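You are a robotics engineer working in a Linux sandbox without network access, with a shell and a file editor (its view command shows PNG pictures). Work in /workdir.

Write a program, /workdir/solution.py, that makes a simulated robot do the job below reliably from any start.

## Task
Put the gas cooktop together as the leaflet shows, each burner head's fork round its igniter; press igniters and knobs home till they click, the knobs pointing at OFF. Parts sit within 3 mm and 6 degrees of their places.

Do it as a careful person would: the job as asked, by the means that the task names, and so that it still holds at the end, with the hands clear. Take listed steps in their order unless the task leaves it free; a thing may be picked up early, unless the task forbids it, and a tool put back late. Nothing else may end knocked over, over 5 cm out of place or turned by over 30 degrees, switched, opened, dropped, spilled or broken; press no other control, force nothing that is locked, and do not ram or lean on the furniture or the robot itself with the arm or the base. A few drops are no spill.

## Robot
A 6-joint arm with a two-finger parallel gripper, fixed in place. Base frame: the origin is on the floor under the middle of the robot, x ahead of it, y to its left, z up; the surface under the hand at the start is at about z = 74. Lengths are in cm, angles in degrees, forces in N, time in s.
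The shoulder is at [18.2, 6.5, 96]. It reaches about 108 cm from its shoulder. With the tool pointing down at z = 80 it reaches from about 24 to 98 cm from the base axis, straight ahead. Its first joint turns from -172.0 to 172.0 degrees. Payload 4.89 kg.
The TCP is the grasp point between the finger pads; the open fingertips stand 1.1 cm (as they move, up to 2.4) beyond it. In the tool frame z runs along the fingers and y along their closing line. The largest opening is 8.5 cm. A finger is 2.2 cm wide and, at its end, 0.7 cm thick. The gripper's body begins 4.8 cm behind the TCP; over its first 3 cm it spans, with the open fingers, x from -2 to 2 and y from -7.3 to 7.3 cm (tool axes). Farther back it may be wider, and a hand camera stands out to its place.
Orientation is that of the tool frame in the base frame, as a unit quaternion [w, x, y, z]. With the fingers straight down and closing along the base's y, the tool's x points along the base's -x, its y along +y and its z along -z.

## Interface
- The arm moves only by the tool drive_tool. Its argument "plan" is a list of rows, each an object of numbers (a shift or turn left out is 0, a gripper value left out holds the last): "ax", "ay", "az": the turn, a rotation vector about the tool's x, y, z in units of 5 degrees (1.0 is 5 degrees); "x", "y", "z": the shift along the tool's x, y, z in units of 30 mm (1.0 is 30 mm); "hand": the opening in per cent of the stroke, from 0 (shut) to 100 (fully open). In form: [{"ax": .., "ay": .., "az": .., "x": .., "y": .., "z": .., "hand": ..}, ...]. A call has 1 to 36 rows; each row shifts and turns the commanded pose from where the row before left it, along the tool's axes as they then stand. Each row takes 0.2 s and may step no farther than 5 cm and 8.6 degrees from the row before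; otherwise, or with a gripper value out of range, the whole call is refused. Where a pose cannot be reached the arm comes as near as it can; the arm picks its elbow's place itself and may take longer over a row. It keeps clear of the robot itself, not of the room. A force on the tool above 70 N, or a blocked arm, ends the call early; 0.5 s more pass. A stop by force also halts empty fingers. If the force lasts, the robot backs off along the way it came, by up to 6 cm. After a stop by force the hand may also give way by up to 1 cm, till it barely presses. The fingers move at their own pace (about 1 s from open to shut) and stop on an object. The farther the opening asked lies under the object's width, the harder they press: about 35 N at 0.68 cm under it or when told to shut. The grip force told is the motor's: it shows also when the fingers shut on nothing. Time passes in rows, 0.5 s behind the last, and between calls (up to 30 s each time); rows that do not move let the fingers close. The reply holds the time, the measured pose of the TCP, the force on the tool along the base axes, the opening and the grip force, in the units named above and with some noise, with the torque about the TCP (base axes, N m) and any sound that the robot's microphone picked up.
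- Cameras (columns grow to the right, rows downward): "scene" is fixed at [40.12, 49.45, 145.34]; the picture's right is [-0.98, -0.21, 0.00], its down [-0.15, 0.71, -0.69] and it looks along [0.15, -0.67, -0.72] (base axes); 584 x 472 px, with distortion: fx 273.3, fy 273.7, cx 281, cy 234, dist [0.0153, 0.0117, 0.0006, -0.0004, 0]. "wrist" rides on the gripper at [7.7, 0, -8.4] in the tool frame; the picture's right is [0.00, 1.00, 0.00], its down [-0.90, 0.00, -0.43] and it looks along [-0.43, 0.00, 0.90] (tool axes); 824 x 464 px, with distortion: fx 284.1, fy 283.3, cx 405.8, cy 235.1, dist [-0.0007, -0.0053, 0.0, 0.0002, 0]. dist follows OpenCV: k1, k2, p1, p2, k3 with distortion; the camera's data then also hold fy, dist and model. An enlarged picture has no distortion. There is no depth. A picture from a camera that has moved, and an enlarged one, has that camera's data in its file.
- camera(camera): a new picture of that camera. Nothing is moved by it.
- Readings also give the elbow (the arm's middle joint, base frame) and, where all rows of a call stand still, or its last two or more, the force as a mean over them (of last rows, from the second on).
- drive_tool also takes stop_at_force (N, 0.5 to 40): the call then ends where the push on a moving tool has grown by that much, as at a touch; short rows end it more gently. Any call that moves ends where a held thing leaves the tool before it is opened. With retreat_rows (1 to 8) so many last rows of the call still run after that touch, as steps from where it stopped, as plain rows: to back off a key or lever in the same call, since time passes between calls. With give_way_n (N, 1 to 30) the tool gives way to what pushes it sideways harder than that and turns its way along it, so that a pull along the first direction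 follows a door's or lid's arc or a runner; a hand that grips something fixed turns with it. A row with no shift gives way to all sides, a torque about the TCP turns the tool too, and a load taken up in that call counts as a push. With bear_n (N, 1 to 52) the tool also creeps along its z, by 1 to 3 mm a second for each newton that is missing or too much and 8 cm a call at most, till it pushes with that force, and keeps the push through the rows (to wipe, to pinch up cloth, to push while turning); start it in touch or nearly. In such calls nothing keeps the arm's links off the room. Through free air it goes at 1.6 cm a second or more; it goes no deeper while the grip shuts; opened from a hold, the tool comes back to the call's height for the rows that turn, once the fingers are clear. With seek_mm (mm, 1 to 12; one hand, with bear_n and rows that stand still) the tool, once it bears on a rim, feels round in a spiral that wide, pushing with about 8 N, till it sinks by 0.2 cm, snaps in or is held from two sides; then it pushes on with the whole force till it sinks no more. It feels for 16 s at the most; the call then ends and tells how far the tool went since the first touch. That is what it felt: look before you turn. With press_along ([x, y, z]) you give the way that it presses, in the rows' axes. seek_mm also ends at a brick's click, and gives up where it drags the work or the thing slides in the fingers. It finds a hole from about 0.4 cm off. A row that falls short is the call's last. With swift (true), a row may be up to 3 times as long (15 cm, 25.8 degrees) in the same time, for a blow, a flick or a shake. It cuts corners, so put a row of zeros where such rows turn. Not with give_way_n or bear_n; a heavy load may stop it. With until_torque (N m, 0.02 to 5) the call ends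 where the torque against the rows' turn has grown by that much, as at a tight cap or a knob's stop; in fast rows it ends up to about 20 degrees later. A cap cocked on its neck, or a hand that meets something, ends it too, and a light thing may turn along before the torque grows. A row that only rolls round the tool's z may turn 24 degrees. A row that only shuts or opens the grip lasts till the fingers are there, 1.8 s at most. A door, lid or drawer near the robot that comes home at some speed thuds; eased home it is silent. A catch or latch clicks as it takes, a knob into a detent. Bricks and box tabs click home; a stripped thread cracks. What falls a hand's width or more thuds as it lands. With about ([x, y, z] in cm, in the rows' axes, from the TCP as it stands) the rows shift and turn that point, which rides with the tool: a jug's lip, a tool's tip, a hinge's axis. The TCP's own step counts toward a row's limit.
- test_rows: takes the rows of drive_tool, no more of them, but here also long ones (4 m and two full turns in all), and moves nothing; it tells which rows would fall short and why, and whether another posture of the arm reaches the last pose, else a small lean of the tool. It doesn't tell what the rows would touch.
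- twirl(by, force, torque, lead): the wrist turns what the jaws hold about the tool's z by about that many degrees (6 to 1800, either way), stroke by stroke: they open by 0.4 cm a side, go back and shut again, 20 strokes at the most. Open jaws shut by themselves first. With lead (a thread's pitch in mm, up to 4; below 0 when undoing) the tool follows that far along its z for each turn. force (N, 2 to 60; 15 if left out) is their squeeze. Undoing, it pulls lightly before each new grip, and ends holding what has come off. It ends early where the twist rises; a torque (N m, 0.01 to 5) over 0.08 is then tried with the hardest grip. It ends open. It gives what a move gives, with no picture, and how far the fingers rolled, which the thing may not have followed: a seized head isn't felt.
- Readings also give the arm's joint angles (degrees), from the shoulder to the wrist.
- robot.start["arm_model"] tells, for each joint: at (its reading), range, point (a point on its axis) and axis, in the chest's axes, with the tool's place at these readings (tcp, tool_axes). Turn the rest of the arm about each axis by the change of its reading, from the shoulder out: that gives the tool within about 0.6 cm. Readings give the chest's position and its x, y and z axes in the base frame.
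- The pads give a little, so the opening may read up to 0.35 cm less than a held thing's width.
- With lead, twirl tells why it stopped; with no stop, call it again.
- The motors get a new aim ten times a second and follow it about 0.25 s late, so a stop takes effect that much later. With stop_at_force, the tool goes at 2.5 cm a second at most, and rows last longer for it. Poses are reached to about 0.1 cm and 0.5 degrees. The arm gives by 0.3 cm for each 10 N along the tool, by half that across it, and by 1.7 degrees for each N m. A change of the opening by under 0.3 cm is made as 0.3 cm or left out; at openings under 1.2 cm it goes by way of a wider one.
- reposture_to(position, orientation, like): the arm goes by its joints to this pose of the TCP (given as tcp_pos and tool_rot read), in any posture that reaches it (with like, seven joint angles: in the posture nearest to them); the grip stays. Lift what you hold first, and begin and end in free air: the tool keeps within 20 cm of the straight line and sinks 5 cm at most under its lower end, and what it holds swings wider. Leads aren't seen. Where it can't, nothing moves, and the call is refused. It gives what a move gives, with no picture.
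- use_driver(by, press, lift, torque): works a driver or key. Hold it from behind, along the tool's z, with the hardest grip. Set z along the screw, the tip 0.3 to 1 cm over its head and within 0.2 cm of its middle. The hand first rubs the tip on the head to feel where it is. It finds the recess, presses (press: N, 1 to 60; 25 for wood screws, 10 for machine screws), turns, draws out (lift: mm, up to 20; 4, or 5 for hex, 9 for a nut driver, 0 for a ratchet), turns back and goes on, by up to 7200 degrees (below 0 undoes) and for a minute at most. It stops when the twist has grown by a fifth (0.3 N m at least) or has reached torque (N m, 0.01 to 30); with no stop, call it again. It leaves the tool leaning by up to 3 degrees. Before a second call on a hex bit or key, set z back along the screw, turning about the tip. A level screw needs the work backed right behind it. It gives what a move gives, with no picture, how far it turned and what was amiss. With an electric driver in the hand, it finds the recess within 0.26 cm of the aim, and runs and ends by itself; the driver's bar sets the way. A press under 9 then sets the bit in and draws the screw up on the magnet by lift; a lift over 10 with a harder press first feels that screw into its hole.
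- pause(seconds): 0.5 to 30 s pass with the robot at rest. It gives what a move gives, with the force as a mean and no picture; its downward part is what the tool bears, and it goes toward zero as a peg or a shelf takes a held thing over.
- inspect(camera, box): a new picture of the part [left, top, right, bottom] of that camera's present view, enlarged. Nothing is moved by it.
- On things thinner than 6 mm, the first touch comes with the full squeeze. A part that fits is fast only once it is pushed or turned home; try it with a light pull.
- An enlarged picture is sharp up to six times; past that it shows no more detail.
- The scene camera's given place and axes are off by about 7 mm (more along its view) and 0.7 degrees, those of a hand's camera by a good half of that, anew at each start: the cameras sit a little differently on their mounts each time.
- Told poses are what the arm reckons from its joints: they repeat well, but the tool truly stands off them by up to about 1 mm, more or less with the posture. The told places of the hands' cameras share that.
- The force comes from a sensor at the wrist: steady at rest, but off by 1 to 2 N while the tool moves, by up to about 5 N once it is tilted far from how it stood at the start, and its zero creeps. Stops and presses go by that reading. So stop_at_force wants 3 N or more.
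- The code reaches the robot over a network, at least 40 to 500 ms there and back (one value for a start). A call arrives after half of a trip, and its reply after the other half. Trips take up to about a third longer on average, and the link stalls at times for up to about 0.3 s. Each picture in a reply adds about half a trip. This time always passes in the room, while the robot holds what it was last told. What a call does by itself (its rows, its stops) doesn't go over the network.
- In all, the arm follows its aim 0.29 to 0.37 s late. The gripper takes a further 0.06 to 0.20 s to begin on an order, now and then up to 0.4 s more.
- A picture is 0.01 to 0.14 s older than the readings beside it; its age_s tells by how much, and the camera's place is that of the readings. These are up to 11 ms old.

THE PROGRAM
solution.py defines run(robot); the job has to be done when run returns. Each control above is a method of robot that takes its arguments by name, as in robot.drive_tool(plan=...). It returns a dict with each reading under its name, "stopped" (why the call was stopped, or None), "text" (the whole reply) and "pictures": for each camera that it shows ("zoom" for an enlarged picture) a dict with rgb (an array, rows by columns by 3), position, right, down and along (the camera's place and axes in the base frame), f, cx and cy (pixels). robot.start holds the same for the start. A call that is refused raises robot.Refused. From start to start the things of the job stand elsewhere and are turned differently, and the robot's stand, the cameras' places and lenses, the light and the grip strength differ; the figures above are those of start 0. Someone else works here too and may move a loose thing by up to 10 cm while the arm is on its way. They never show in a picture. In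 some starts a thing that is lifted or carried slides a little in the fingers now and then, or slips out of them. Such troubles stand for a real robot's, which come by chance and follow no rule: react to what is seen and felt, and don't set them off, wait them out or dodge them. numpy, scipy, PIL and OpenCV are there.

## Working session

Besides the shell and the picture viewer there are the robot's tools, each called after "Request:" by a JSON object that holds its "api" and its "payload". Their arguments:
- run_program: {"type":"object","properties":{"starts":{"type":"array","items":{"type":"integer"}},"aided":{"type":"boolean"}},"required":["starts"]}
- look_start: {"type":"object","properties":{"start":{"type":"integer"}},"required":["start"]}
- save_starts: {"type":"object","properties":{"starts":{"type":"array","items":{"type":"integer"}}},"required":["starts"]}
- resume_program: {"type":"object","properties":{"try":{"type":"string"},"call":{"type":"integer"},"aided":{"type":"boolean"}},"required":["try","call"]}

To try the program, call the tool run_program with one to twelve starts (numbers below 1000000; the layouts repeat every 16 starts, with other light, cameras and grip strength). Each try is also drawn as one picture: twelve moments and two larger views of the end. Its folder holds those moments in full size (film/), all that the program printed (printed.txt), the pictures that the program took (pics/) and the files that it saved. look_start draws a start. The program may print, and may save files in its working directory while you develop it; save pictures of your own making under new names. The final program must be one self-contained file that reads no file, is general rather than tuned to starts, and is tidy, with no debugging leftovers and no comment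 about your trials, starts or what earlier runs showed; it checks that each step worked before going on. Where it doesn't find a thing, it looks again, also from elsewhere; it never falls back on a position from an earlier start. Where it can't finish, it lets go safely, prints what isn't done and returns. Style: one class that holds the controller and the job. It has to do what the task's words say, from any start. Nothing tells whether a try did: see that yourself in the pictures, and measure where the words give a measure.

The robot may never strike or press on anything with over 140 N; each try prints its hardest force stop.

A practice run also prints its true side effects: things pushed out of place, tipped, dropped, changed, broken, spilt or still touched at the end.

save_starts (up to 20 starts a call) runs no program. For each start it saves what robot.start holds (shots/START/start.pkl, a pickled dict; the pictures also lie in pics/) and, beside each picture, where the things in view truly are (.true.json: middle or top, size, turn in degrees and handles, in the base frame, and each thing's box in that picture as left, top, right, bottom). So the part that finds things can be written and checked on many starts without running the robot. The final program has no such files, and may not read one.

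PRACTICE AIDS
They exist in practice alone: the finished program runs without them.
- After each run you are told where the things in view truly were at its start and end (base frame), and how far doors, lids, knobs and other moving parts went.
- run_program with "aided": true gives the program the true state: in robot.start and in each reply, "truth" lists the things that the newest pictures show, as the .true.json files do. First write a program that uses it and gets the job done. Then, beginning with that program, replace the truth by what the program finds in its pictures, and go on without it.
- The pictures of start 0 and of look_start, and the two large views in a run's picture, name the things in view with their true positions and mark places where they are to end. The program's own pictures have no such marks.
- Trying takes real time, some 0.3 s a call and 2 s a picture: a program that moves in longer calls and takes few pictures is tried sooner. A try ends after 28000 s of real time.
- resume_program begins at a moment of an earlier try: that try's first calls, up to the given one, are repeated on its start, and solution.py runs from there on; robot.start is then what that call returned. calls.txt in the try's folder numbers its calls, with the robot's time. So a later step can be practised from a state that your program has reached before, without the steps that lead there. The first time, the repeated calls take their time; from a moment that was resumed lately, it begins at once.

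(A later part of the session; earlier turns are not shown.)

```bash
cd /workdir && cat src/c_see.py
```

```text
    # ------------------------------------------------------------ pictures

    @staticmethod
    def picture(data):
        axes = np.column_stack([data["right"], data["down"], data["along"]])
        rgb = np.asarray(data["rgb"], np.float32)
        return Record(told=pose(data["position"], turn_of(axes)), size=np.array(rgb.shape[1::-1]),
                      focal=np.array([data["f"], data.get("fy", data["f"])]),
                      centre=np.array([data["cx"], data["cy"]]),
                      dist=np.array(data.get("dist", np.zeros(5)), float),
                      tone=cv2.GaussianBlur(np.log(rgb + 25), (0, 0), 0.7))

    def snap(self, points=None):
        """A picture of the hand camera, enlarged so that it just shows the points."""
        size = self.lens.size
        zoom = 1
        if points is not None:
            pixels = to_pixels(self.lens, carry(inv(self.tool @ self.mount @ self.mount_error), points))
            low, high = np.clip(pixels.min(0), 0, size), np.clip(pixels.max(0), 0, size)
            zoom = min(6, (size / np.maximum(high - low, 1)).min())
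        if zoom < 1.15:
            data = self.robot.camera(camera="wrist")["pictures"]["wrist"]
        else:
            corner = np.clip((low + high - size / zoom) / 2, 0, size - size / zoom)
            frame = [int(value) for value in (*corner, *(corner + size / zoom))]
            data = self.robot.inspect(camera="wrist", box=frame)["pictures"]["zoom"]
        picture = self.picture(data)
        picture.tool = picture.told @ inv(self.mount)
        picture.width = self.width
        return picture

    def eye(self, picture):
        return picture.told @ self.mount_error

    def screens(self, picture, without=None):
        """What may hide a thing in the picture: the hand, its load and all other things."""
        found = [(hand_shape(picture.width), picture.tool @ self.fingers)]
        if self.held is not None and self.held is not without:
            found.append((KINDS[self.held.name].shape, picture.tool @ self.held.in_hand))
        return found + self.solids(without)

    def hidden(self, picture, points, screens):
        eye = self.eye(picture)[:3, 3]
        rays, distance = unit(points - eye), norm(points - eye, axis=1)
        covered = np.zeros(len(points), bool)
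        for shape, place in screens:
            covered |= cast(shape, carry(inv(place), eye), rays @ place[:3, :3]) < distance - 0.3
        return covered

    def viewpoint(self, point, distance, azimuth, tilt, above=14):
        """The tool pose from which the point shows that far above the picture's middle."""
        sight = facing(azimuth, tilt)[:3, 2]
        tool = facing(azimuth, tilt + above - between(self.mount[:3, 2], UP))
        tool[:3, 3] = point - distance * sight - tool[:3, :3] @ self.mount[:3, 3]
        return tool

    def view(self, point, distance, turn=0):
        """Takes the camera to look at a point, as steeply as the arm allows."""
        outward = heading(point - self.arm.base)
        for tilt, swerve in product((8, 18, 28, 38, 48), (turn, turn / 2, turn - 25, turn + 25)):
            target = self.viewpoint(point, distance, outward + swerve, tilt)
            if self.posture(target).fits and self.travel(target):
                return True
        return False

    @staticmethod
    def around(point, radius, height=0.0):
        rim = circle(np.asarray(point, float), radius, radius / 2)[0]
        return np.vstack([rim, rim + height * UP])

    # ------------------------------------------------------------ fitting models

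    def trace(self, scene, values, reach, gap):
        """Compares a model's edges with its picture, for small changes of the values."""
        picture, shape, place, screens = scene
        to_camera = inv(self.eye(picture))
        seen = to_camera @ place(values)
        points, tangents, outline = edges_of(shape, inv(seen)[:3, 3], gap)
        pixels = to_pixels(picture, carry(seen, points))
        keep = inside(picture, pixels) & (carry(seen, points)[:, 2] > 3)
        keep[keep] = ~self.hidden(picture, carry(place(values), points[keep]), screens)
        if keep.sum() < 12:
            return None
        points, pixels = points[keep], pixels[keep]
        along = unit(to_pixels(picture, carry(seen, points + 0.01 * tangents[keep])) - pixels)
        normals = along[:, ::-1] * (1, -1)
        slopes = [to_pixels(picture, carry(to_camera @ place(values + 1e-3 * step), points)) - pixels
                  for step in np.eye(len(values))]
        scale = picture.focal[0] / np.median(carry(seen, points)[:, 2])
        offsets, weights = edges_across(picture, pixels, normals, int(reach * scale) + 4)
        order = np.argsort(-weights, axis=1)[:, :max(4, weights.shape[1] // 6)]
        return Record(slopes=np.column_stack([(s * normals).sum(1) for s in slopes]) / 1e-3,
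                      offsets=np.take_along_axis(offsets, order, 1), scale=scale,
                      weights=np.take_along_axis(weights, order, 1), outline=outline[keep],
                      shown=keep[outline].mean() if outline.any() else 0.0)

    @staticmethod
    def agreement(trace, change, blur):
        """For each model point: how well an edge backs it, and where that edge lies."""
        blur = max(0.9, blur * trace.scale)
        misses = (trace.offsets - (trace.slopes @ change)[:, None]) / blur
        pulls = trace.weights * np.exp(-0.5 * misses ** 2)
        return pulls.max(1), (pulls * trace.offsets).sum(1) / (pulls.sum(1) + 1e-9), blur

    def settle(self, traces, values, change, spread, blurs):
        for blur in blurs:
            matrix, vector = np.diag(spread ** -2.0), -values / spread ** 2
            for trace in traces:
                backing, offsets, width = self.agreement(trace, change, blur)
                weights = backing * (1 + trace.outline) * 40 / len(backing) / width ** 2
                matrix = matrix + (trace.slopes.T * weights) @ trace.slopes
                vector = vector + (trace.slopes.T * weights) @ offsets
            change = np.linalg.solve(matrix, vector)
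        return change

    def merit(self, traces, change, blur):
        return np.mean([np.average(self.agreement(trace, change, blur)[0], weights=1 + trace.outline)
                        for trace in traces])

    def align(self, scenes, spread, reach, gap):
        """Finds the values that lay the models on their pictures; edges may be off by reach."""
        spread = np.array(spread, float)
        values = np.zeros(len(spread))
        guesses = np.random.default_rng(0).uniform(-2, 2, (500, len(spread))) * spread
        for stage, window in enumerate((reach, reach / 3, 0.06, 0.04)):
            traces = [self.trace(scene, values, window, gap * (2 if stage == 0 else 1))
                      for scene in scenes]
            traces = [trace for trace in traces if trace is not None]
            if not traces:
                return values, Record(outline=0.0, inner=0.0, shown=0.0)
            starts = [np.zeros(len(spread))]
            if stage == 0:
                starts += sorted(guesses, key=lambda guess: -self.merit(traces, guess, window / 6))[:5]
            blurs = np.geomspace(window / (6 if stage == 0 else 4), max(0.01, window / 25), 10)
            changes = [self.settle(traces, values, start, spread, blurs) for start in starts]
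            change = max(changes, key=lambda c: self.merit(traces, c, blurs[-1])
                         - 0.004 * (((values + c) / spread) ** 2).sum())
            values = values + change
        backing = np.concatenate([self.agreement(trace, change, 0.035)[0] for trace in traces]) > 0.3
        outline = np.concatenate([trace.outline for trace in traces])
        return values, Record(outline=backing[outline].sum() / max(1, outline.sum()),
                              inner=backing[~outline].sum() / max(1, (~outline).sum()),
                              shown=np.mean([trace.shown for trace in traces]))

    def fit(self, picture, shape, guess, spread, reach, screens, frame=None, gap=0.15):
        """Fits a pose; spread tells how far it may shift along and turn about the frame's axes."""
        frame = pose(guess[:3, 3]) if frame is None else frame
        free, relative = np.flatnonzero(spread), inv(frame) @ guess

        def place(values):
            change = np.zeros(6)
            change[free] = values
            return frame @ pose(change[:3], change[3:]) @ relative

        values, quality = self.align([(picture, shape, place, screens)], np.array(spread)[free],
                                     reach, gap)
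        return place(values), quality

    # ------------------------------------------------------------ searching a picture

    def proposals(self, picture, stencil, period, step, centre, radius, level, cell, count):
        """The places and turns on a level top at which the stencil meets most edges."""
        if not hasattr(picture, "edges"):
            pixels, directions = edge_pixels(picture)
            rays = [to_rays(picture, p) @ self.eye(picture)[:3, :3].T for p in (pixels, pixels + directions)]
            hand = self.screens(picture)[:1]
            keep = (rays[0][:, 2] < -0.2) & ~self.hidden(picture, self.eye(picture)[:3, 3] + 25 * rays[0], hand)
            picture.edges, picture.layers = [ray[keep] for ray in rays], {}
        pad, span = int(max(12, norm(stencil[:, :2], axis=1).max() + 1) / cell), int(2 * radius / cell)
        corner = np.asarray(centre[:2]) - radius - pad * cell

        def layer(height):
            key = (round((level + height) / 0.3), cell, tuple(corner))
            if key not in picture.layers:
                eye = self.eye(picture)[:3, 3]
                a, b = (eye[:2] + ray[:, :2] / ray[:, 2:] * (key[0] * 0.3 - eye[2]) for ray in picture.edges)
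                cells = np.round((a - corner) / cell).astype(int)
                on = ((cells >= 0) & (cells < span + 2 * pad)).all(1)
                maps = np.zeros((BINS, span + 2 * pad, span + 2 * pad), np.float32)
                for lean in (-0.25, 0.25):
                    bins = np.round(heading((b - a).T) / 180 * BINS + lean).astype(int) % BINS
                    maps[bins[on], cells[on, 0], cells[on, 1]] = 1
                maps = np.array([np.maximum(m, 0.7 * cv2.dilate(m, np.ones((3, 3)))) for m in maps])
                picture.layers[key] = (100 * (maps - 0.7 * maps.mean(0))).astype(np.int8)
            return picture.layers[key]

        best, best_turn = np.full((span, span), -1.0), np.zeros((span, span))
        for turn in np.arange(0, max(period, 1), step):
            cells = np.round(stencil[:, :2] @ spin(turn)[:2, :2].T / cell).astype(int) + pad
            bins = np.round((stencil[:, 2] + turn) / 180 * BINS).astype(int) % BINS
            total = np.zeros((span, span), np.int16)
            for (i, j), k, (low, high) in zip(cells, bins, stencil[:, 3:]):
                window = (k, slice(i, i + span), slice(j, j + span))
                total += np.maximum(layer(low)[window], layer(high)[window])
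            score = total / (100 * len(stencil))
            best_turn[score > best] = turn
            best = np.maximum(best, score)
        peaks = np.argwhere((best == cv2.dilate(best, np.ones((9, 9)))) & (best > 0.22))
        peaks = sorted(peaks, key=lambda p: -best[tuple(p)])[:count]
        return [pose((*(corner + (p + pad) * cell), level), (0, 0, best_turn[tuple(p)])) for p in peaks]

    def pins(self, picture, level):
        """The places on a level top at which an igniter's brass pin may lie."""
        eye = self.eye(picture)
        height = eye[2, 3] - level - 0.6
        middle = eye[:3, :3] @ to_rays(picture, picture.size / 2)[0]
        specks = brass_specks(picture, picture.focal[0] * -middle[2] / height)
        rays = to_rays(picture, specks) @ eye[:3, :3].T if len(specks) else []
        return [pose((*(eye[:2, 3] - ray[:2] / ray[2] * height), level)) for ray in rays if ray[2] < -0.3]

    def colour_fits(self, picture, name, place):
        """Whether the thing, taken to lie there, shows its kind's colour."""
        model, eye = KINDS[name], self.eye(picture)
        seen = inv(eye) @ place
        outline = to_pixels(picture, carry(seen, edges_of(model.shape, inv(seen)[:3, 3], 0.3)[0]))
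        middle, half = (outline.max(0) + outline.min(0)) / 2, np.ptp(outline, axis=0) * 0.6
        pixels = middle + half * np.mgrid[-1:1:60j, -1:1:60j].reshape(2, -1).T
        pixels = pixels[inside(picture, pixels)]
        if len(pixels) < 100:
            return False
        rays = to_rays(picture, pixels) @ seen[:3, :3]
        distance = cast(model.shape, inv(seen)[:3, 3], rays)
        points = inv(seen)[:3, 3] + rays * np.minimum(distance, 50)[:, None]
        clear = ~self.hidden(picture, carry(place, points), self.screens(picture)[:1])
        on, off = np.isfinite(distance) & clear, np.isinf(distance) & clear
        if on.sum() < 30 or off.sum() < 30:
            return False
        red, green, blue = sample(picture, pixels[None])[0].T
        light, yellow, greenish = (red + green + blue) / 3, red - blue, green - (red + blue) / 2
        dark = np.percentile(light[on], 10) - np.percentile(light[off], 70)
        if model.colour == "white":
            pin, body = on & (points[:, 2] < -0.05), on & (points[:, 2] > 0.05)
            return (pin.any() and body.any() and np.median(yellow[body]) < 0.5
                    and np.median(yellow[pin]) > np.median(yellow[body]) + 0.25
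                    and np.median(light[body]) > np.median(light[pin]))
        if model.colour == "brass":
            return np.median(yellow[on]) > 0.6
        if model.colour == "wood":
            return np.median(light[on]) > np.median(light[off]) - 0.2 and np.median(yellow[on]) > 0.05
        plain = np.median(yellow[on]) < 0.5 and abs(np.median(greenish[on])) < 0.15
        return plain and (model.colour == "chrome" or dark < -0.2)

    def mark_shows(self, picture, place):
        """How much brighter a knob's fin is where its mark should be than at its other end."""
        seen = inv(self.eye(picture)) @ place
        grid = np.array([(x, y, 2.985) for x in (-0.36, 0, 0.36) for y in np.linspace(0.5, 1.5, 6)])
        stripes = []
        for end in (1, -1):
            light = sample(picture, to_pixels(picture, carry(seen, grid * (1, end, 1)))[None])
            left, middle, right = light.mean(-1).reshape(3, -1)
            stripes.append(np.median(middle - (left + right) / 2))
        return stripes[0] - stripes[1]

    def fit_resting(self, picture, name, guess, reach, thing=None):
        """Fits a thing that rests on a level top; returns its pose and a score from 0 to 2."""
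        model = KINDS[name]
        turning = model.period > 0 or guess[2, 2] < 0.5
        spread = (reach / 2, reach / 2, 0.04, 0, 0, min(8, 25 * reach / model.radius) * turning)
        place, quality = self.fit(picture, model.shape, guess, spread, reach, self.screens(picture, thing),
                                  gap=0.04 * model.radius + 0.03)
        if name == "knob" and self.mark_shows(picture, place) < -0.05:
            place = place @ spin(180)
        plausible = quality.outline > 0.3 and quality.shown > 0.45 and self.colour_fits(picture, name, place)
        return place, (quality.outline + quality.inner) * plausible

    def scan(self, picture, centre, radius, names, level):
        """What the picture seems to show lying at that level, as (score, name, pose)."""
        found = []
        for name in names:
            model = KINDS[name]
            if name == "igniter":
                guesses = [pin @ spin(turn) @ model.rest for pin in self.pins(picture, level)
                           if self.vacant(pin, 0.3) for turn in range(0, 360, 24)]
                guesses = [guess for guess in guesses if self.colour_fits(picture, name, guess)]
            else:
                guesses = self.proposals(picture, stencil_of(model.shape), model.period,
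                                         3 if name in ("pan support", "holder") else 12,
                                         centre, radius, level, 0.2, model.count + 4)
            for guess in guesses:
                if self.vacant(guess, model.radius):
                    place, score = self.fit_resting(picture, name, guess, 0.5)
                    if score > 1.05:
                        found.append((score, name, place))
        return found

    def vacant(self, place, radius):
        """Whether a thing could lie there: not within the cooktop, and not where another is known."""
        x, y, z = carry(inv(self.hob), place[:3, 3])
        return (not (z < -1 and abs(x) < 17 and abs(y) < 12.2)
                and all(norm(thing.pose[:3, 3] - place[:3, 3]) > 0.7 * (radius + KINDS[thing.name].radius)
                        for thing in self.things if thing is not self.held))

    # ------------------------------------------------------------ the cooktop and the leaflet

    def spot_hob(self, picture, centre, radius):
        stencil, hand = stencil_of(HOB), self.screens(picture)[:1]
        for guess in self.proposals(picture, stencil[::2], 360, 2.5, centre, radius, TABLE + DECK, 0.4, 3):
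            place, quality = self.fit(picture, HOB, guess, (0.4, 0.4, 0.5, 0, 0, 1.2), 1.0, hand, gap=0.4)
            if quality.inner > 0.55 and quality.shown > 0.3:
                return place
        return None

    def find_hob(self):
        """Looks round from above the table until the cooktop shows."""
        for azimuth, distance in product((0, -40, 40, -80, 80), (75,)):
            point = carry(spin(azimuth), (distance, 0, TABLE))
            if self.travel(self.viewpoint(point, 50, azimuth, 30, above=12)):
                self.hob = self.spot_hob(self.snap(), point, 55)
                if self.hob is not None:
                    away = self.hob[:3, 3] - self.arm.base
                    self.bench = min((self.hob @ spin(turn) for turn in (0, 90, 180, 270)),
                                     key=lambda frame: between(frame[:3, 1], away))
                    return True
        return False

    def calibrate(self):
        """Fits the cooktop's pose and the camera's true seat on the hand to several views."""
        middle, corners = self.hob[:3, 3], carry(self.hob, list(product((-18, 18), (-13, 13), (0,))))
        ahead, pictures = heading(middle - self.arm.base), []
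        for turn, tilt in ((0, 42), (-65, 12), (0, 5), (70, 35), (125, 12)):
            target = self.viewpoint(middle, 33, ahead + turn, tilt, above=10)
            if self.posture(target).fits and self.travel(target):
                pictures.append(self.snap(corners))
        if len(pictures) < 3:
            return False
        for reach in (1.0, 0.2):
            hob = self.hob

            def seen_by(picture):
                eye = self.eye(picture)
                return lambda v: (eye @ inv(eye @ pose(v[4:7], v[7:])) @ hob @ pose(v[:3], (0, 0, v[3])))

            scenes = [(p, HOB, seen_by(p), self.screens(p)[:1]) for p in pictures]
            spread = np.array([0.3, 0.3, 0.3, 0.5, 0.25, 0.25, 0.25, 0.4, 0.4, 0.4])
            values, quality = self.align(scenes, spread, reach, 0.35)
            self.hob = hob @ pose(values[:3], (0, 0, values[3]))
            self.mount_error = self.mount_error @ pose(values[4:7], values[7:])
        self.bench[2, 3] = self.hob[2, 3]
        return quality.inner > 0.55

    def find_fingers(self):
        """Measures where the open fingers truly stand in the tool's frame."""
        shape = hand_shape(self.width)
        picture = self.snap(carry(self.tool, list(product((-1.2, 1.2), (-5.3, 5.3), (-3, 1.4)))))
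        place, quality = self.fit(picture, shape, picture.tool, (0.1, 0.1, 0.1, 0, 0, 0), 0.3, [],
                                  picture.tool, gap=0.1)
        shift = inv(picture.tool) @ place
        if quality.outline > 0.5 and norm(shift[:3, 3]) < 0.35:
            self.fingers = shift

    def find_leaflet(self):
        """The leaflet stands behind the cooktop, and the hand has to keep off it."""
        point = carry(self.bench, (0, 24, 3))
        for turn in (0, 25, -25):
            if not self.travel(self.viewpoint(point, 55, heading(self.bench[:3, 1]) + turn, 45, above=14)):
                continue
            picture = self.snap()
            rims = [carry(LEAFLET_LEAN, line(np.array([-22, 0, z]), np.array([22, 0, z]), 1.5)[0])
                    for z in (0, 30)]
            stencil = np.array([(x, y, 0, z, z) for x, y, z in np.vstack(rims)])
            fits = [self.fit(picture, LEAFLET, guess @ LEAFLET_LEAN, (2, 0.6, 0, 0, 0, 1.5), 3.5,
                             self.screens(picture), guess, gap=0.6)
                    for guess in self.proposals(picture, stencil, 360, 1.5, point, 24,
                                                self.hob[2, 3] - DECK, 0.4, 8)]
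            fits = [(quality.outline, place) for place, quality in fits if quality.shown > 0.4]
            score, place = max(fits, key=lambda entry: entry[0], default=(0, None))
            if score > 0.6:
                self.leaflet = place
                return True
        return False
```

```bash
cd /workdir && cat src/d_job.py; cat dev/hook_dbg.py; cat dev/build.sh dev/lg.sh
```

```text
    # ------------------------------------------------------------ keeping track of the parts

    def missing(self):
        names = [thing.name for thing in self.things]
        return [name for name, model in KINDS.items() if names.count(name) < model.count]

    def close_up(self, name, place, margin=0.8):
        points = carry(place, hull_of(name))
        return self.snap(np.vstack([points + margin * step for step in (*np.eye(3), *-np.eye(3))]))

    def note(self, found):
        """Has a closer look at each find and keeps those that bear it."""
        found = sorted(found, key=lambda entry: -entry[0])
        while found:
            _, name, place = found[0]
            near = [norm(entry[2][:3, 3] - place[:3, 3]) < 1.2 for entry in found]
            rivals = {entry[1]: entry[2] for entry, close in zip(found[::-1], near[::-1]) if close}
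            found = [entry for entry, close in zip(found, near) if not close]
            if not self.vacant(place, KINDS[name].radius) or not set(rivals) & set(self.missing()):
                continue
            picture = self.close_up(name, place, 1.3)
            fits = {name: self.fit_resting(picture, name, place, 0.4) for name, place in rivals.items()}
            name = max(fits, key=lambda name: fits[name][1])
            if fits[name][1] > SURE and name in self.missing():
                self.things.append(Record(name=name, pose=fits[name][0], seat=None))

    def survey(self, points, wanted):
        """Looks at one patch of the table after another until the wanted kinds are all there."""
        for point in points:
            if not set(wanted) & set(self.missing()):
                break
            if self.view(point, 42):
                self.note(self.scan(self.snap(self.around(point, 19)), point, 30, KINDS, point[2]))
        return not set(wanted) & set(self.missing())

    def patches(self):
        spots = ((0, -19), (-36, -12), (-36, 14), (36, -12), (36, 14), (0, 18), (22, 2), (-22, 2),
                 (-52, 0), (-20, -22), (20, -22), (52, 0), (52, 24), (22, 26), (-22, 26), (-52, 24))
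        return [carry(self.bench, (x, y, -DECK)) for x, y in spots]

    def forget(self, thing):
        self.things = [other for other in self.things if other is not thing]

    def confirm(self, thing):
        """Measures a loose part anew from where the hand is; tells whether it still lies there."""
        picture = self.close_up(thing.name, thing.pose)
        place, score = self.fit_resting(picture, thing.name, thing.pose, 0.5, thing)
        if score > SURE:
            thing.pose = place
        return score > SURE

    # ------------------------------------------------------------ choosing a hold

    def holds(self, name, place, seated):
        """For each grip, the best way to have the hand on a part at that place (cost infinite: none)."""
        period = KINDS[name].period
        turns = np.arange(0, 360, period or 15) if place[2, 2] > 0.5 else (0,)
        best = []
        for hold in GRIPS[name]:
            choices = [Record(cost=np.inf)]
            for play, turn in product((0.9, 0.5) if seated else (1.8, 1.0, 0.6), turns):
                opening = min(8.4, max(1.7, hold.width + play))
                part = raised(place, hold.drop * seated) @ spin(turn)
                tool = part @ hold.tool @ inv(self.fingers)
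                arm = self.posture(tool)
                if arm.fits and tool[2, 2] < -0.45 and self.posture(raised(tool, 9)).fits:
                    cost = (self.crowding(tool, hand_points(opening, reach_of(hold.width)))
                            + (abs(arm.roll) / 200) ** 2 + max(0, 30 - arm.bend) / 15 + 0.3 / play)
                    choices.append(Record(cost=cost, turn=turn, opening=opening, grip=hold))
            best.append(min(choices, key=lambda choice: choice.cost))
        return best

    @staticmethod
    def pair(sources, targets):
        """The cheapest grip that serves at both ends, as (cost, source, target)."""
        return min(((a.cost + b.cost + (a.grip.cost if a.cost < np.inf else 0), a, b)
                    for a, b in zip(sources, targets)), key=lambda entry: entry[0])

    def free_spots(self, thing):
        """Places on the table, among the parts, where this one could be put down; nearest first."""
        known = carry(inv(self.bench), self.ground)[:, :2].astype(np.float32)
        hull, room = cv2.convexHull(known), KINDS[thing.name].radius + 1.5
        spots = [carry(self.bench, (x, y, -DECK)) for x, y in product(range(-48, 49, 3), range(-24, 13, 3))
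                 if cv2.pointPolygonTest(hull, (x, y), True) > -1]
        spots = [spot for spot in spots
                 if self.headroom(np.vstack([self.around(spot, room), self.around(spot, room / 2)]), 2) > -0.1]
        return sorted(spots, key=lambda spot: norm(spot - thing.pose[:3, 3]))

    def plan(self, thing, seat):
        """How to take the part and where to: its seat, or else a place for taking it anew."""
        self.map_heights(thing)
        goal = self.hob @ seat.place
        sources, targets = self.holds(thing.name, thing.pose, False), self.holds(thing.name, goal, True)
        cost, source, target = self.pair(sources, targets)
        best = Record(cost=cost, source=source, target=target, goal=goal, seat=seat)
        if cost < 2.5 or all(choice.cost == np.inf for choice in sources):
            return best
        model = KINDS[thing.name]
        for spot in self.free_spots(thing)[:40]:
            for turn in range(0, model.period or 1 + 359 * (model.rest[2, 2] < 0.5), 30):
                goal = pose(spot, (0, 0, turn)) @ model.rest
                stops = self.holds(thing.name, goal, False)
                cost, source, target = self.pair(sources, stops)
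                cost = 1.5 + 0.5 * cost + self.pair(stops, targets)[0]
                if cost < best.cost:
                    best = Record(cost=cost, source=source, target=target, goal=goal, seat=None)
            if best.cost < 3:
                break
        return best

    # ------------------------------------------------------------ taking and setting down

    def rise(self, height):
        return self.move(raised(self.aim, height), step=2.0)

    def take(self, thing, choice):
        """Picks a part up; tells whether it is in the hand."""
        thing.pose = thing.pose @ spin(choice.turn)
        hold = choice.grip.tool @ inv(self.fingers)
        if not self.travel(raised(thing.pose @ hold, 7)):
            return False
        if not self.confirm(thing):
            self.forget(thing)
            return False
        self.set_fingers(choice.opening)
        target = thing.pose @ hold
        if self.move(raised(target, 5), step=1.0) and self.move(target, step=0.5, stop_at_force=5):
            self.trim(target, 0.08)
            self.set_fingers(0)
            if -0.55 < self.width - choice.grip.width < 0.3:
                thing.in_hand = inv(self.tool) @ thing.pose
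                thing.in_hand[1, 3] = inv(hold)[1, 3]
                thing.grip, self.held = choice.grip, thing
                return True
            self.set_fingers(choice.opening)
        self.rise(7)
        self.set_fingers(8.5)
        return False

    def holding(self):
        return self.held is not None and self.width > self.held.grip.width - 0.55

    def gauge(self):
        """Measures how the part sits in the fingers."""
        thing, model = self.held, KINDS[self.held.name]
        thing.pose = self.tool @ thing.in_hand
        picture = self.close_up(thing.name, thing.pose)
        guess = picture.tool @ thing.in_hand
        spread = (0.1, 0.1, 0.06, 1.5, 1.5, 1.5 * (model.period > 0))
        place, quality = self.fit(picture, model.shape, guess, spread, 0.4, self.screens(picture, thing)[:1],
                                  guess, gap=0.03 * model.radius + 0.02)
        if quality.outline > 0.55:
            thing.in_hand = inv(picture.tool) @ place
        return quality.outline > 0.55

    def sight_hob(self, point):
        """The cooktop's pose as seen from here, fitted around a point on it."""
        picture = self.snap(self.around(point, 9))
        place, quality = self.fit(picture, HOB, self.hob, (0.1, 0.1, 0.02, 0, 0, 0.15), 0.35,
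                                  [screen for screen in self.screens(picture) if screen[0] is not HOB],
                                  pose(point))
        return place if quality.inner > 0.5 else None

    def let_go(self, opening):
        thing = self.held
        thing.pose, self.held = self.tool @ thing.in_hand, None
        self.set_fingers(opening)
        self.rise(7)
        self.set_fingers(8.5)

    def bear(self, force, seek=0, rows=8):
        """Pushes straight down with that force, feeling round for the hole if seek is given."""
        options = {"seek_mm": seek} if seek else {}
        return self.drive([self.aim] * rows, bear_n=force, press_along=(-self.aim[2, :3]).tolist(), **options)

    def press_home(self):
        """Pushes harder and harder until the part clicks."""
        self.sounds = ""
        for force in (14, 22, 32):
            self.bear(force, rows=10)
            self.read(self.robot.pause(seconds=0.5))
            if "snap" in self.sounds or "click" in self.sounds:
                return True
        return False

    def set_down(self, plan):
        """Takes the held part to the plan's goal and lowers it until it stands."""
        thing, seat = self.held, plan.seat
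        goal = plan.goal @ spin(plan.target.turn)
        drop, entry = (thing.grip.drop, seat.entry) if seat else (0, 0.3)
        if not self.travel(raised(goal, entry + 1.0) @ inv(thing.in_hand)) or not self.holding():
            return False
        if seat:
            hob = self.sight_hob(goal[:3, 3])
            if hob is not None:
                goal = hob @ inv(self.hob) @ goal
        self.gauge()
        target = goal @ inv(thing.in_hand)
        self.move(raised(target, entry + 0.4), step=0.5)
        self.trim(raised(target, entry + 0.4))
        depth = entry + 0.4 - drop + (0.05 if drop else 0.25)
        self.sounds = ""
        self.move(raised(self.aim, -depth), step=0.12, stop_at_force=4)
        slack = drop + (0.45 if seat and seat.clicks else 0.2)
        for force, seek in ((5, 0), (8, 3)):
            if seat and self.holding() and self.tool[2, 3] - target[2, 3] > slack:
                self.bear(force, seek)
        if not self.holding():
            return False
        down = self.tool[2, 3] - target[2, 3] < slack
        if down and seat and seat.clicks:
            down = "snap" in self.sounds or self.press_home()
        self.let_go(plan.target.opening)
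        thing.pose, thing.seat = goal, seat
        return down

    def seated(self, thing):
        """Whether a picture shows the part properly on its seat."""
        model, goal = KINDS[thing.name], self.hob @ thing.seat.place
        picture = self.close_up(thing.name, thing.pose)
        spread = (0.1, 0.1, 0.1, 1.5, 1.5, 2 * (model.period > 0))
        place, quality = self.fit(picture, model.shape, thing.pose, spread, 0.4, self.screens(picture, thing),
                                  thing.pose, gap=0.03 * model.radius + 0.02)
        miss = inv(thing.pose) @ place
        return quality.outline > 0.5 and norm(miss[:3, 3]) < 0.25 and norm(turn_of(miss)) < 4

    # ------------------------------------------------------------ the job

    def lost(self, thing):
        self.held = None
        self.forget(thing)
        self.rise(5)
        self.set_fingers(8.5)

    def install(self, seat):
        for _ in range(6):
            self.survey(self.patches(), [seat.name])
            loose = [thing for thing in self.things if thing.name == seat.name and thing.seat is None]
            if not loose:
                return False
            thing = min(loose, key=lambda thing: norm((thing.pose - self.hob @ seat.place)[:3, 3]))
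            plan = self.plan(thing, seat)
            if plan.cost == np.inf:
                return False
            if self.take(thing, plan.source):
                self.set_down(plan)
                if self.held is not None:
                    if self.holding():
                        return False
                    self.lost(thing)
                    continue
                if thing.seat:
                    self.seated(thing)
                    return True
        return False

    def prepare(self):
        self.set_fingers(8.5)
        if not (self.find_hob() and self.find_leaflet() and self.calibrate()):
            return False
        self.find_fingers()
        self.survey(self.patches(), KINDS)
        self.ground = np.array([thing.pose[:3, 3] for thing in self.things])
        return True

    def work(self):
        if not self.prepare():
            print("Not done: the cooktop was not found.")
            return
        for seat in SEATS:
            if not self.install(seat):
                print("Not done from here on:", seat.name, "of the", seat.size, "burner")
                return


def run(robot):
    Assembler(robot).work()


import time as _t, pickle as _pk, builtins as _b
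np.set_printoptions(precision=2,suppress=True,linewidth=170)
_log=open('log.txt','w')
def _p(*a): _b.print(*a,file=_log,flush=True)
def _ps(m): return '(%.2f %.2f %.2f|%.1f %.1f %.1f)'%(*m[:3,3],*turn_of(m))
class _Rob:
    def __init__(s,r): s._r=r; s.n=0; s.start=r.start; s.Refused=r.Refused; s.pics=0
    def __getattr__(s,k):
        f=getattr(s._r,k)
        def g(**kw):
            s.n+=1; o=f(**kw); s.last=o
            if k not in('camera','inspect'):
                x={a:b for a,b in o.items() if a not in('t','tcp_pos','tool_rot','force','torque','width','finger_force','joint angles','elbow','chest position','chest axes','stopped','text','pictures','truth') and 'allow' not in a and 'stopped in' not in a}
                opt={a:(np.round(b,2).tolist() if a=='press_along' else b) for a,b in kw.items() if a!='plan'}
                if o.get('stopped') or x or opt: _p('   #%d'%s.n,opt,'stop:',o.get('stopped'),'F',o['force'],'T',o['torque'],'w',o['width'],'z',o['tcp_pos'][2],x)
            return o
        return g
class Dev(Assembler):
    def picture(self,data):
        p=Assembler.picture(data); p.rgb=data['rgb']; p.n=getattr(self.robot,'n',0); return p
    def fit(self,picture,shape,guess,spread,reach,screens,frame=None,gap=0.15):
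        place,q=super().fit(picture,shape,guess,spread,reach,screens,frame,gap)
        if not self.quiet:
            name=next((n for n,m in KINDS.items() if m.shape is shape),'hob' if shape is HOB else '?')
            _p('   fit#%d %s d=%s o%.2f i%.2f s%.2f'%(picture.n,name,_ps(inv(guess)@place),q.outline,q.inner,q.shown))
            im=np.ascontiguousarray(picture.rgb).copy(); seen=inv(self.eye(picture))@place
            pts=edges_of(shape,inv(seen)[:3,3],gap)[0]; pts=pts[~self.hidden(picture,carry(place,pts),screens)]
            for u,v in to_pixels(picture,carry(seen,pts)):
                if 0<=u<im.shape[1] and 0<=v<im.shape[0]: cv2.circle(im,(int(round(u)),int(round(v))),1,(255,0,255),-1)
            cv2.imwrite('fit%03d.jpg'%picture.n,im[...,::-1])
            d={k:v for k,v in vars(picture).items() if k not in('tone','edges','layers')}
            _pk.dump(dict(pic=d,name=name,guess=guess,place=place,spread=spread,reach=reach,screens=screens,frame=frame,gap=gap,me=self.mount_error,fingers=self.fingers,hob=self.hob),open('fit%03d_%s.pkl'%(picture.n,name.replace(' ','_')),'wb'))
        return place,q
    quiet=False
def _wrap(name,fmt=None,quiet=False):
    f=getattr(Assembler,name)
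    def g(self,*a,**k):
        old=self.quiet; self.quiet=old or quiet
        r=f(self,*a,**k); self.quiet=old
        if fmt: _p('#%d %s %s'%(self.robot.n,name,fmt(self,r,*a,**k)))
        return r
    setattr(Dev,name,g)
_rel=lambda s,m:_ps(inv(s.hob)@m)
_wrap('scan',lambda s,r,*a:[(round(x[0],2),x[1]) for x in r],True)
_wrap('find_hob',lambda s,r:r,True); _wrap('find_leaflet',lambda s,r:r and _ps(inv(s.bench)@s.leaflet),True)
_wrap('calibrate',lambda s,r:(r,_ps(s.hob),_ps(s.mount_error))); _wrap('find_fingers',lambda s,r:_ps(s.fingers))
_wrap('note',lambda s,r,f:'missing %s'%s.missing())
_wrap('plan',lambda s,r,t,seat:'%s at %s cost %.1f '%(t.name,_rel(s,t.pose),r.cost)+('' if r.cost==np.inf else 'tilt %.0f->%.0f open %.1f %s'%(between((t.pose@spin(r.source.turn)@r.source.grip.tool)[:3,2],-UP),between((r.goal@spin(r.target.turn)@r.source.grip.tool)[:3,2],-UP),r.source.opening,'seat' if r.seat else 'STAGE '+_rel(s,r.goal))))
_wrap('take',lambda s,r,*a:(r,'w',s.width))
_wrap('set_down',lambda s,r,*a:r)
_wrap('let_go',lambda s,r,*a:'')
_wrap('seated',lambda s,r,t:r)
_wrap('install',lambda s,r,seat:'==== %s %s %s t=%.0f cpu=%.0f'%(seat.size,seat.name,r,s.reply['t'],_t.process_time()))
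_bear=Assembler.bear
def _bear2(self,*a,**k):
    z=self.tool[2,3]; r=_bear(self,*a,**k); _p('   bear',a,k,'sank %.2f'%(z-self.tool[2,3]),'part',_rel(self,self.tool@self.held.in_hand) if self.held else '', '|',' '.join(self.reply['text'].split())[:300]); return r
Dev.bear=_bear2
_lg=Dev.let_go
def _lg2(self,*a):
    _p('   release part at',_rel(self,self.tool@self.held.in_hand),'F',self.force,'w',self.width); return _lg(self,*a)
Dev.let_go=_lg2
_lost=Assembler.lost
def _lost2(self,thing):
    at=(self.tool@thing.in_hand); _p('#%d DROP %s at %s'%(self.robot.n,thing.name,_rel(self,at)))
    _lost(self,thing)
    pics=[]; P=at[:3,3].copy(); P[2]=76
    for dist,turn in((42,0),(30,50),(30,-50)):
        if self.view(P,dist,turn):
            p=self.snap(self.around(P,dist*.45)); pics.append({k:v for k,v in vars(p).items() if k!='tone'})
    _pk.dump(dict(start={k:v for k,v in self.robot.start.items()},pics=pics,at=at,name=thing.name,things=[(t.name,t.pose,t.seat) for t in self.things],hob=self.hob,bench=self.bench,leaflet=self.leaflet,me=self.mount_error,fingers=self.fingers),open('drop%03d.pkl'%self.robot.n,'wb'))
Dev.lost=_lost2
_wrap('press_home',lambda s,r:(r,s.sounds))
def run(robot):
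    a=Dev(_Rob(robot))
    try: a.work()
    finally:
        if a.hob is not None and a.held is None:
            a.view(a.hob[:3,3],38); a.snap(a.around(a.hob[:3,3],18))
#!/bin/bash
cd /workdir; cat src/*.py > dev/sol.py; cat dev/sol.py ${1:+dev/$1.py} > solution.py; python3 -m py_compile solution.py
#!/bin/bash
# usage: lg.sh RUN [from-call] ; compact log
python3 - "$@" <<'P'
import sys,re
t=open('/workdir/runs/'+sys.argv[1]+'/log.txt').read()
lo=int(sys.argv[2]) if len(sys.argv)>2 else 0; hi=int(sys.argv[3]) if len(sys.argv)>3 else 1e9
n=0
for l in t.split('\n'):
    m=re.search(r'#(\d+)',l)
    if m: n=int(m.group(1))
    if not lo<=n<=hi: continue
    l=re.sub(r'"joints allow[^\]]*\],? ?','',l); l=re.sub(r"'stopped in row \d+': \"[^\"]*\"",'',l); l=l.replace('np.float64','').replace('np.True_','True').replace('np.False_','False')
    l=re.sub(r'; the commanded pose[^F]*',' ',l).replace('the force on the tool changed by as much as was asked','touch'); l=re.sub(r'\| t: .*','',l)
    if re.match(r'   #\d+ \{\} stop: None',l) and 'heard' not in l: continue
    if re.match(r'#\d+ let_go',l): continue
    print(l[:260])
P
```

View /workdir/start0/pics/000_scene.png

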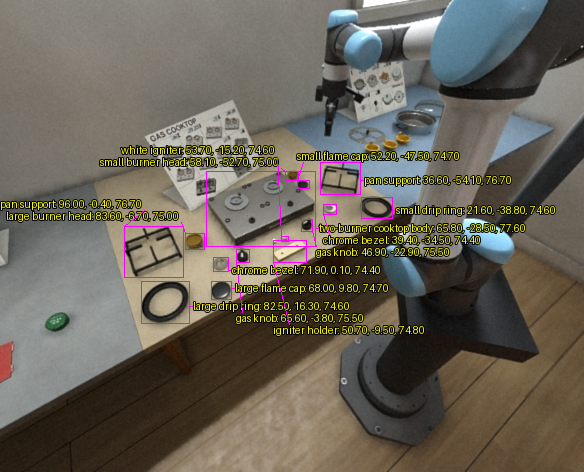

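```bash
cd /workdir && ls runs runs/014_start0 | head -150; cat dev/off.py dev/plan16.py dev/mont.py; cat runs/014_start0/printed.txt | head
```

```text
runs:
002_start1
003_start0
004_start0
005_start0
006_start0
007_start0
008_start1
009_start3
010_start0
011_start0
012_start1
012_start2
012_start3
012_start4
012_start5
012_start6
012_start7
012_start8
013_start0
014_start0
014_start1
015_start0

runs/014_start0:
calls.txt
drop056.pkl
drop281.pkl
drop370.pkl
film
film.png
fit016.jpg
fit016_?.pkl
fit019.jpg
fit019_holder.pkl
fit020.jpg
fit020_knob.pkl
fit021.jpg
fit021_knob.pkl
fit022.jpg
fit022_bezel.pkl
fit022_knob.pkl
fit022_small_flame_cap.pkl
fit023.jpg
fit023_igniter.pkl
fit024.jpg
fit024_bezel.pkl
fit024_small_flame_cap.pkl
fit025.jpg
fit025_large_flame_cap.pkl
fit026.jpg
fit026_igniter.pkl
fit029.jpg
fit029_large_burner_head.pkl
fit029_small_burner_head.pkl
fit030.jpg
fit030_pan_support.pkl
fit031.jpg
fit031_large_drip_ring.pkl
fit031_small_drip_ring.pkl
fit036.jpg
fit036_bezel.pkl
fit036_small_flame_cap.pkl
fit037.jpg
fit037_pan_support.pkl
fit038.jpg
fit038_small_drip_ring.pkl
fit041.jpg
fit041_small_burner_head.pkl
fit043.jpg
fit043_large_drip_ring.pkl
fit061.jpg
fit061_large_drip_ring.pkl
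fit063.jpg
fit063_large_drip_ring.pkl
fit069.jpg
fit069_hob.pkl
fit070.jpg
fit070_large_drip_ring.pkl
fit078.jpg
fit078_large_drip_ring.pkl
fit080.jpg
fit080_small_drip_ring.pkl
fit087.jpg
fit087_hob.pkl
fit088.jpg
fit088_small_drip_ring.pkl
fit098.jpg
fit098_small_drip_ring.pkl
fit100.jpg
fit100_igniter.pkl
fit106.jpg
fit106_hob.pkl
fit107.jpg
fit107_igniter.pkl
fit121.jpg
fit121_igniter.pkl
fit123.jpg
fit123_igniter.pkl
fit130.jpg
fit130_igniter.pkl
fit138.jpg
fit138_igniter.pkl
fit146.jpg
fit146_hob.pkl
fit147.jpg
fit147_igniter.pkl
fit159.jpg
fit159_igniter.pkl
fit161.jpg
fit161_large_burner_head.pkl
fit168.jpg
fit168_hob.pkl
fit169.jpg
fit169_large_burner_head.pkl
fit175.jpg
fit175_large_burner_head.pkl
fit177.jpg
fit177_small_burner_head.pkl
fit186.jpg
fit186_hob.pkl
fit187.jpg
fit187_small_burner_head.pkl
fit199.jpg
fit199_small_burner_head.pkl
fit201.jpg
fit201_large_flame_cap.pkl
fit207.jpg
fit207_hob.pkl
fit208.jpg
fit208_large_flame_cap.pkl
fit215.jpg
fit215_large_flame_cap.pkl
fit217.jpg
fit217_small_flame_cap.pkl
fit224.jpg
fit224_hob.pkl
fit225.jpg
fit225_small_flame_cap.pkl
fit231.jpg
fit231_small_flame_cap.pkl
fit233.jpg
fit233_pan_support.pkl
fit240.jpg
fit240_hob.pkl
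fit241.jpg
fit241_pan_support.pkl
fit249.jpg
fit249_pan_support.pkl
fit251.jpg
import sys,pickle,json,time,glob
sys.path.insert(0,'/workdir/dev')
from sol import *
import sol
from mont import mont
np.set_printoptions(precision=2,suppress=True,linewidth=150)
NAME={'white igniter':'igniter','gas knob':'knob','chrome bezel':'bezel','igniter holder':'holder'}
def load(run):
    d=pickle.load(open(run+'/survey.pkl','rb'))
    a=Assembler(Record(start=d['start'])); a.hob=d["hob"]; a.bench=min((a.hob@spin(t) for t in (0,90,180,270)),key=lambda f:between(f[:3,1],a.hob[:3,3]-a.arm.base)); a.leaflet=d['leaflet']; a.mount_error=d['me']; a.fingers=d['fingers']
    ps=[]
    for q in d['pics']:
        p=a.picture(q['data']); p.tool=p.told@inv(a.mount); p.width=q['width']; p.rgb=q['data']['rgb']; ps.append(p)
    return a,d,ps
def truth(start):
    T={}
    for f in glob.glob(f'/workdir/shots/{start%16}/pics/*.true.json'):
        for t in json.load(open(f))['things']:
            T[(t['name'],tuple(t['centre']))]=t
    return [(NAME.get(n,n),np.array(c),t['yaw']) for (n,c),t in T.items() if NAME.get(n,n) in KINDS]
def draw(a,p,im,shape,place,col=(255,0,255),gap=0.1):
    seen=inv(a.eye(p))@place
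    pts=edges_of(shape,inv(seen)[:3,3],gap)[0]
    for u,v in to_pixels(p,carry(seen,pts)):
        if 0<=u<im.shape[1]-1 and 0<=v<im.shape[0]-1: im[int(round(v)),int(round(u))]=col
if __name__=='__main__':
    for run in sys.argv[1:]:
        a,d,ps=load(run); st=int(run.split('start')[-1]); T=truth(st); ims=[]
        got=[]
        for p,c in zip(ps[d['n0']:],d['cs']):
            t=time.process_time()
            f=a.scan(p,c,28)
            im=p.rgb.copy()
            for s,n,pl in f:
                draw(a,p,im,KINDS[n].shape,pl)
                e=min([norm(c2[:2]-pl[:2,3]) for n2,c2,y in T if n2==n],default=99)
                print('  ',n,round(s,2),pl[:3,3],'err',round(e,2))
            ims.append(im); print('tile',round(time.process_time()-t,1))
        mont(ims,'/workdir/v/a.png',2,None,.9)
from off import *
import pickle
def world(st):
    start=pickle.load(open(f'/workdir/shots/{st}/start.pkl','rb'))
    a=Assembler(Record(start=start))
    T={}
    for f in glob.glob(f'/workdir/shots/{st}/pics/*.true.json'):
        for t in json.load(open(f))['things']: T[(t['name'],tuple(t['centre']))]=t
    for t in T.values():
        n=NAME.get(t['name'],t['name']); c=np.array(t['centre'])
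        if 'cooktop body' in n: a.hob=pose((c[0],c[1],79),(0,0,t['yaw']))@pose((0,.2,0))
        elif n in KINDS:
            p=pose((c[0],c[1],74),(0,0,t['yaw']))
            if 'head' in n: p=p@pose((-.7,0,0))
            a.things.append(Record(name=n,pose=p@KINDS[n].rest,seat=None,yaw=t['yaw']))
    return a
if __name__=='__main__':
  for st in map(int,sys.argv[1:]):
    a=world(st); a.ground=np.array([t.pose[:3,3] for t in a.things]); out=[]
    a.leaflet=a.hob@pose((-3.4,21,-5),(0,0,17))@LEAFLET_LEAN
    t0=time.process_time()
    for seat in SEATS:
        loose=[t for t in a.things if t.name==seat.name and t.seat is None]
        if not loose: out.append('-'); continue
        thing=min(loose,key=lambda thing: carry(inv(a.hob), thing.pose[:3, 3])[0])
        s=''
        for k in range(3):
            p=a.plan(thing,seat)
            if p.cost==np.inf: s+='INF';break
            tl=between((thing.pose@p.source.grip.tool)[:3,2],-UP)
            s+=f'{p.cost:.1f}/{tl:.0f}'
            thing.pose=p.goal@spin(p.target.turn)
            if p.seat: break
            s+='>'
        thing.seat=seat; thing.pose=a.hob@seat.place; out.append(s)
    print(st,' '.join(out),round(time.process_time()-t0),flush=True)
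import sys,pickle,cv2,numpy as np,glob,os
def mont(ims,out,cols=2,names=None,scale=1):
    ims=[cv2.resize(i,None,fx=scale,fy=scale,interpolation=cv2.INTER_AREA) if scale!=1 else i.copy() for i in ims]
    H=max(i.shape[0] for i in ims);W=max(i.shape[1] for i in ims)
    ims=[np.ascontiguousarray(np.pad(i,((0,H-i.shape[0]),(0,W-i.shape[1]),(0,0)))) for i in ims]
    if names:
        for i,n in zip(ims,names): cv2.putText(i,str(n),(4,14),0,.5,(255,0,255),1)
    while len(ims)%cols: ims.append(np.zeros_like(ims[0]))
    cv2.imwrite(out,np.vstack([np.hstack(ims[i:i+cols]) for i in range(0,len(ims),cols)])[...,::-1])
if __name__=='__main__':
    run,out,cols,scale=sys.argv[1:5]; names=sys.argv[5:]
    ims=[]
    for n in names:
        f=f'{run}/{n}.pkl'
        if os.path.exists(f): im=pickle.load(open(f,'rb'))['pic']['rgb'][::-1,::-1]
        else: im=cv2.imread(glob.glob(f'{run}/pics/{n}*.png')[0])[...,::-1]
        ims.append(np.ascontiguousarray(im))
    mont(ims,out,int(cols),names,float(scale))
Not done from here on: knob of the small burner
```

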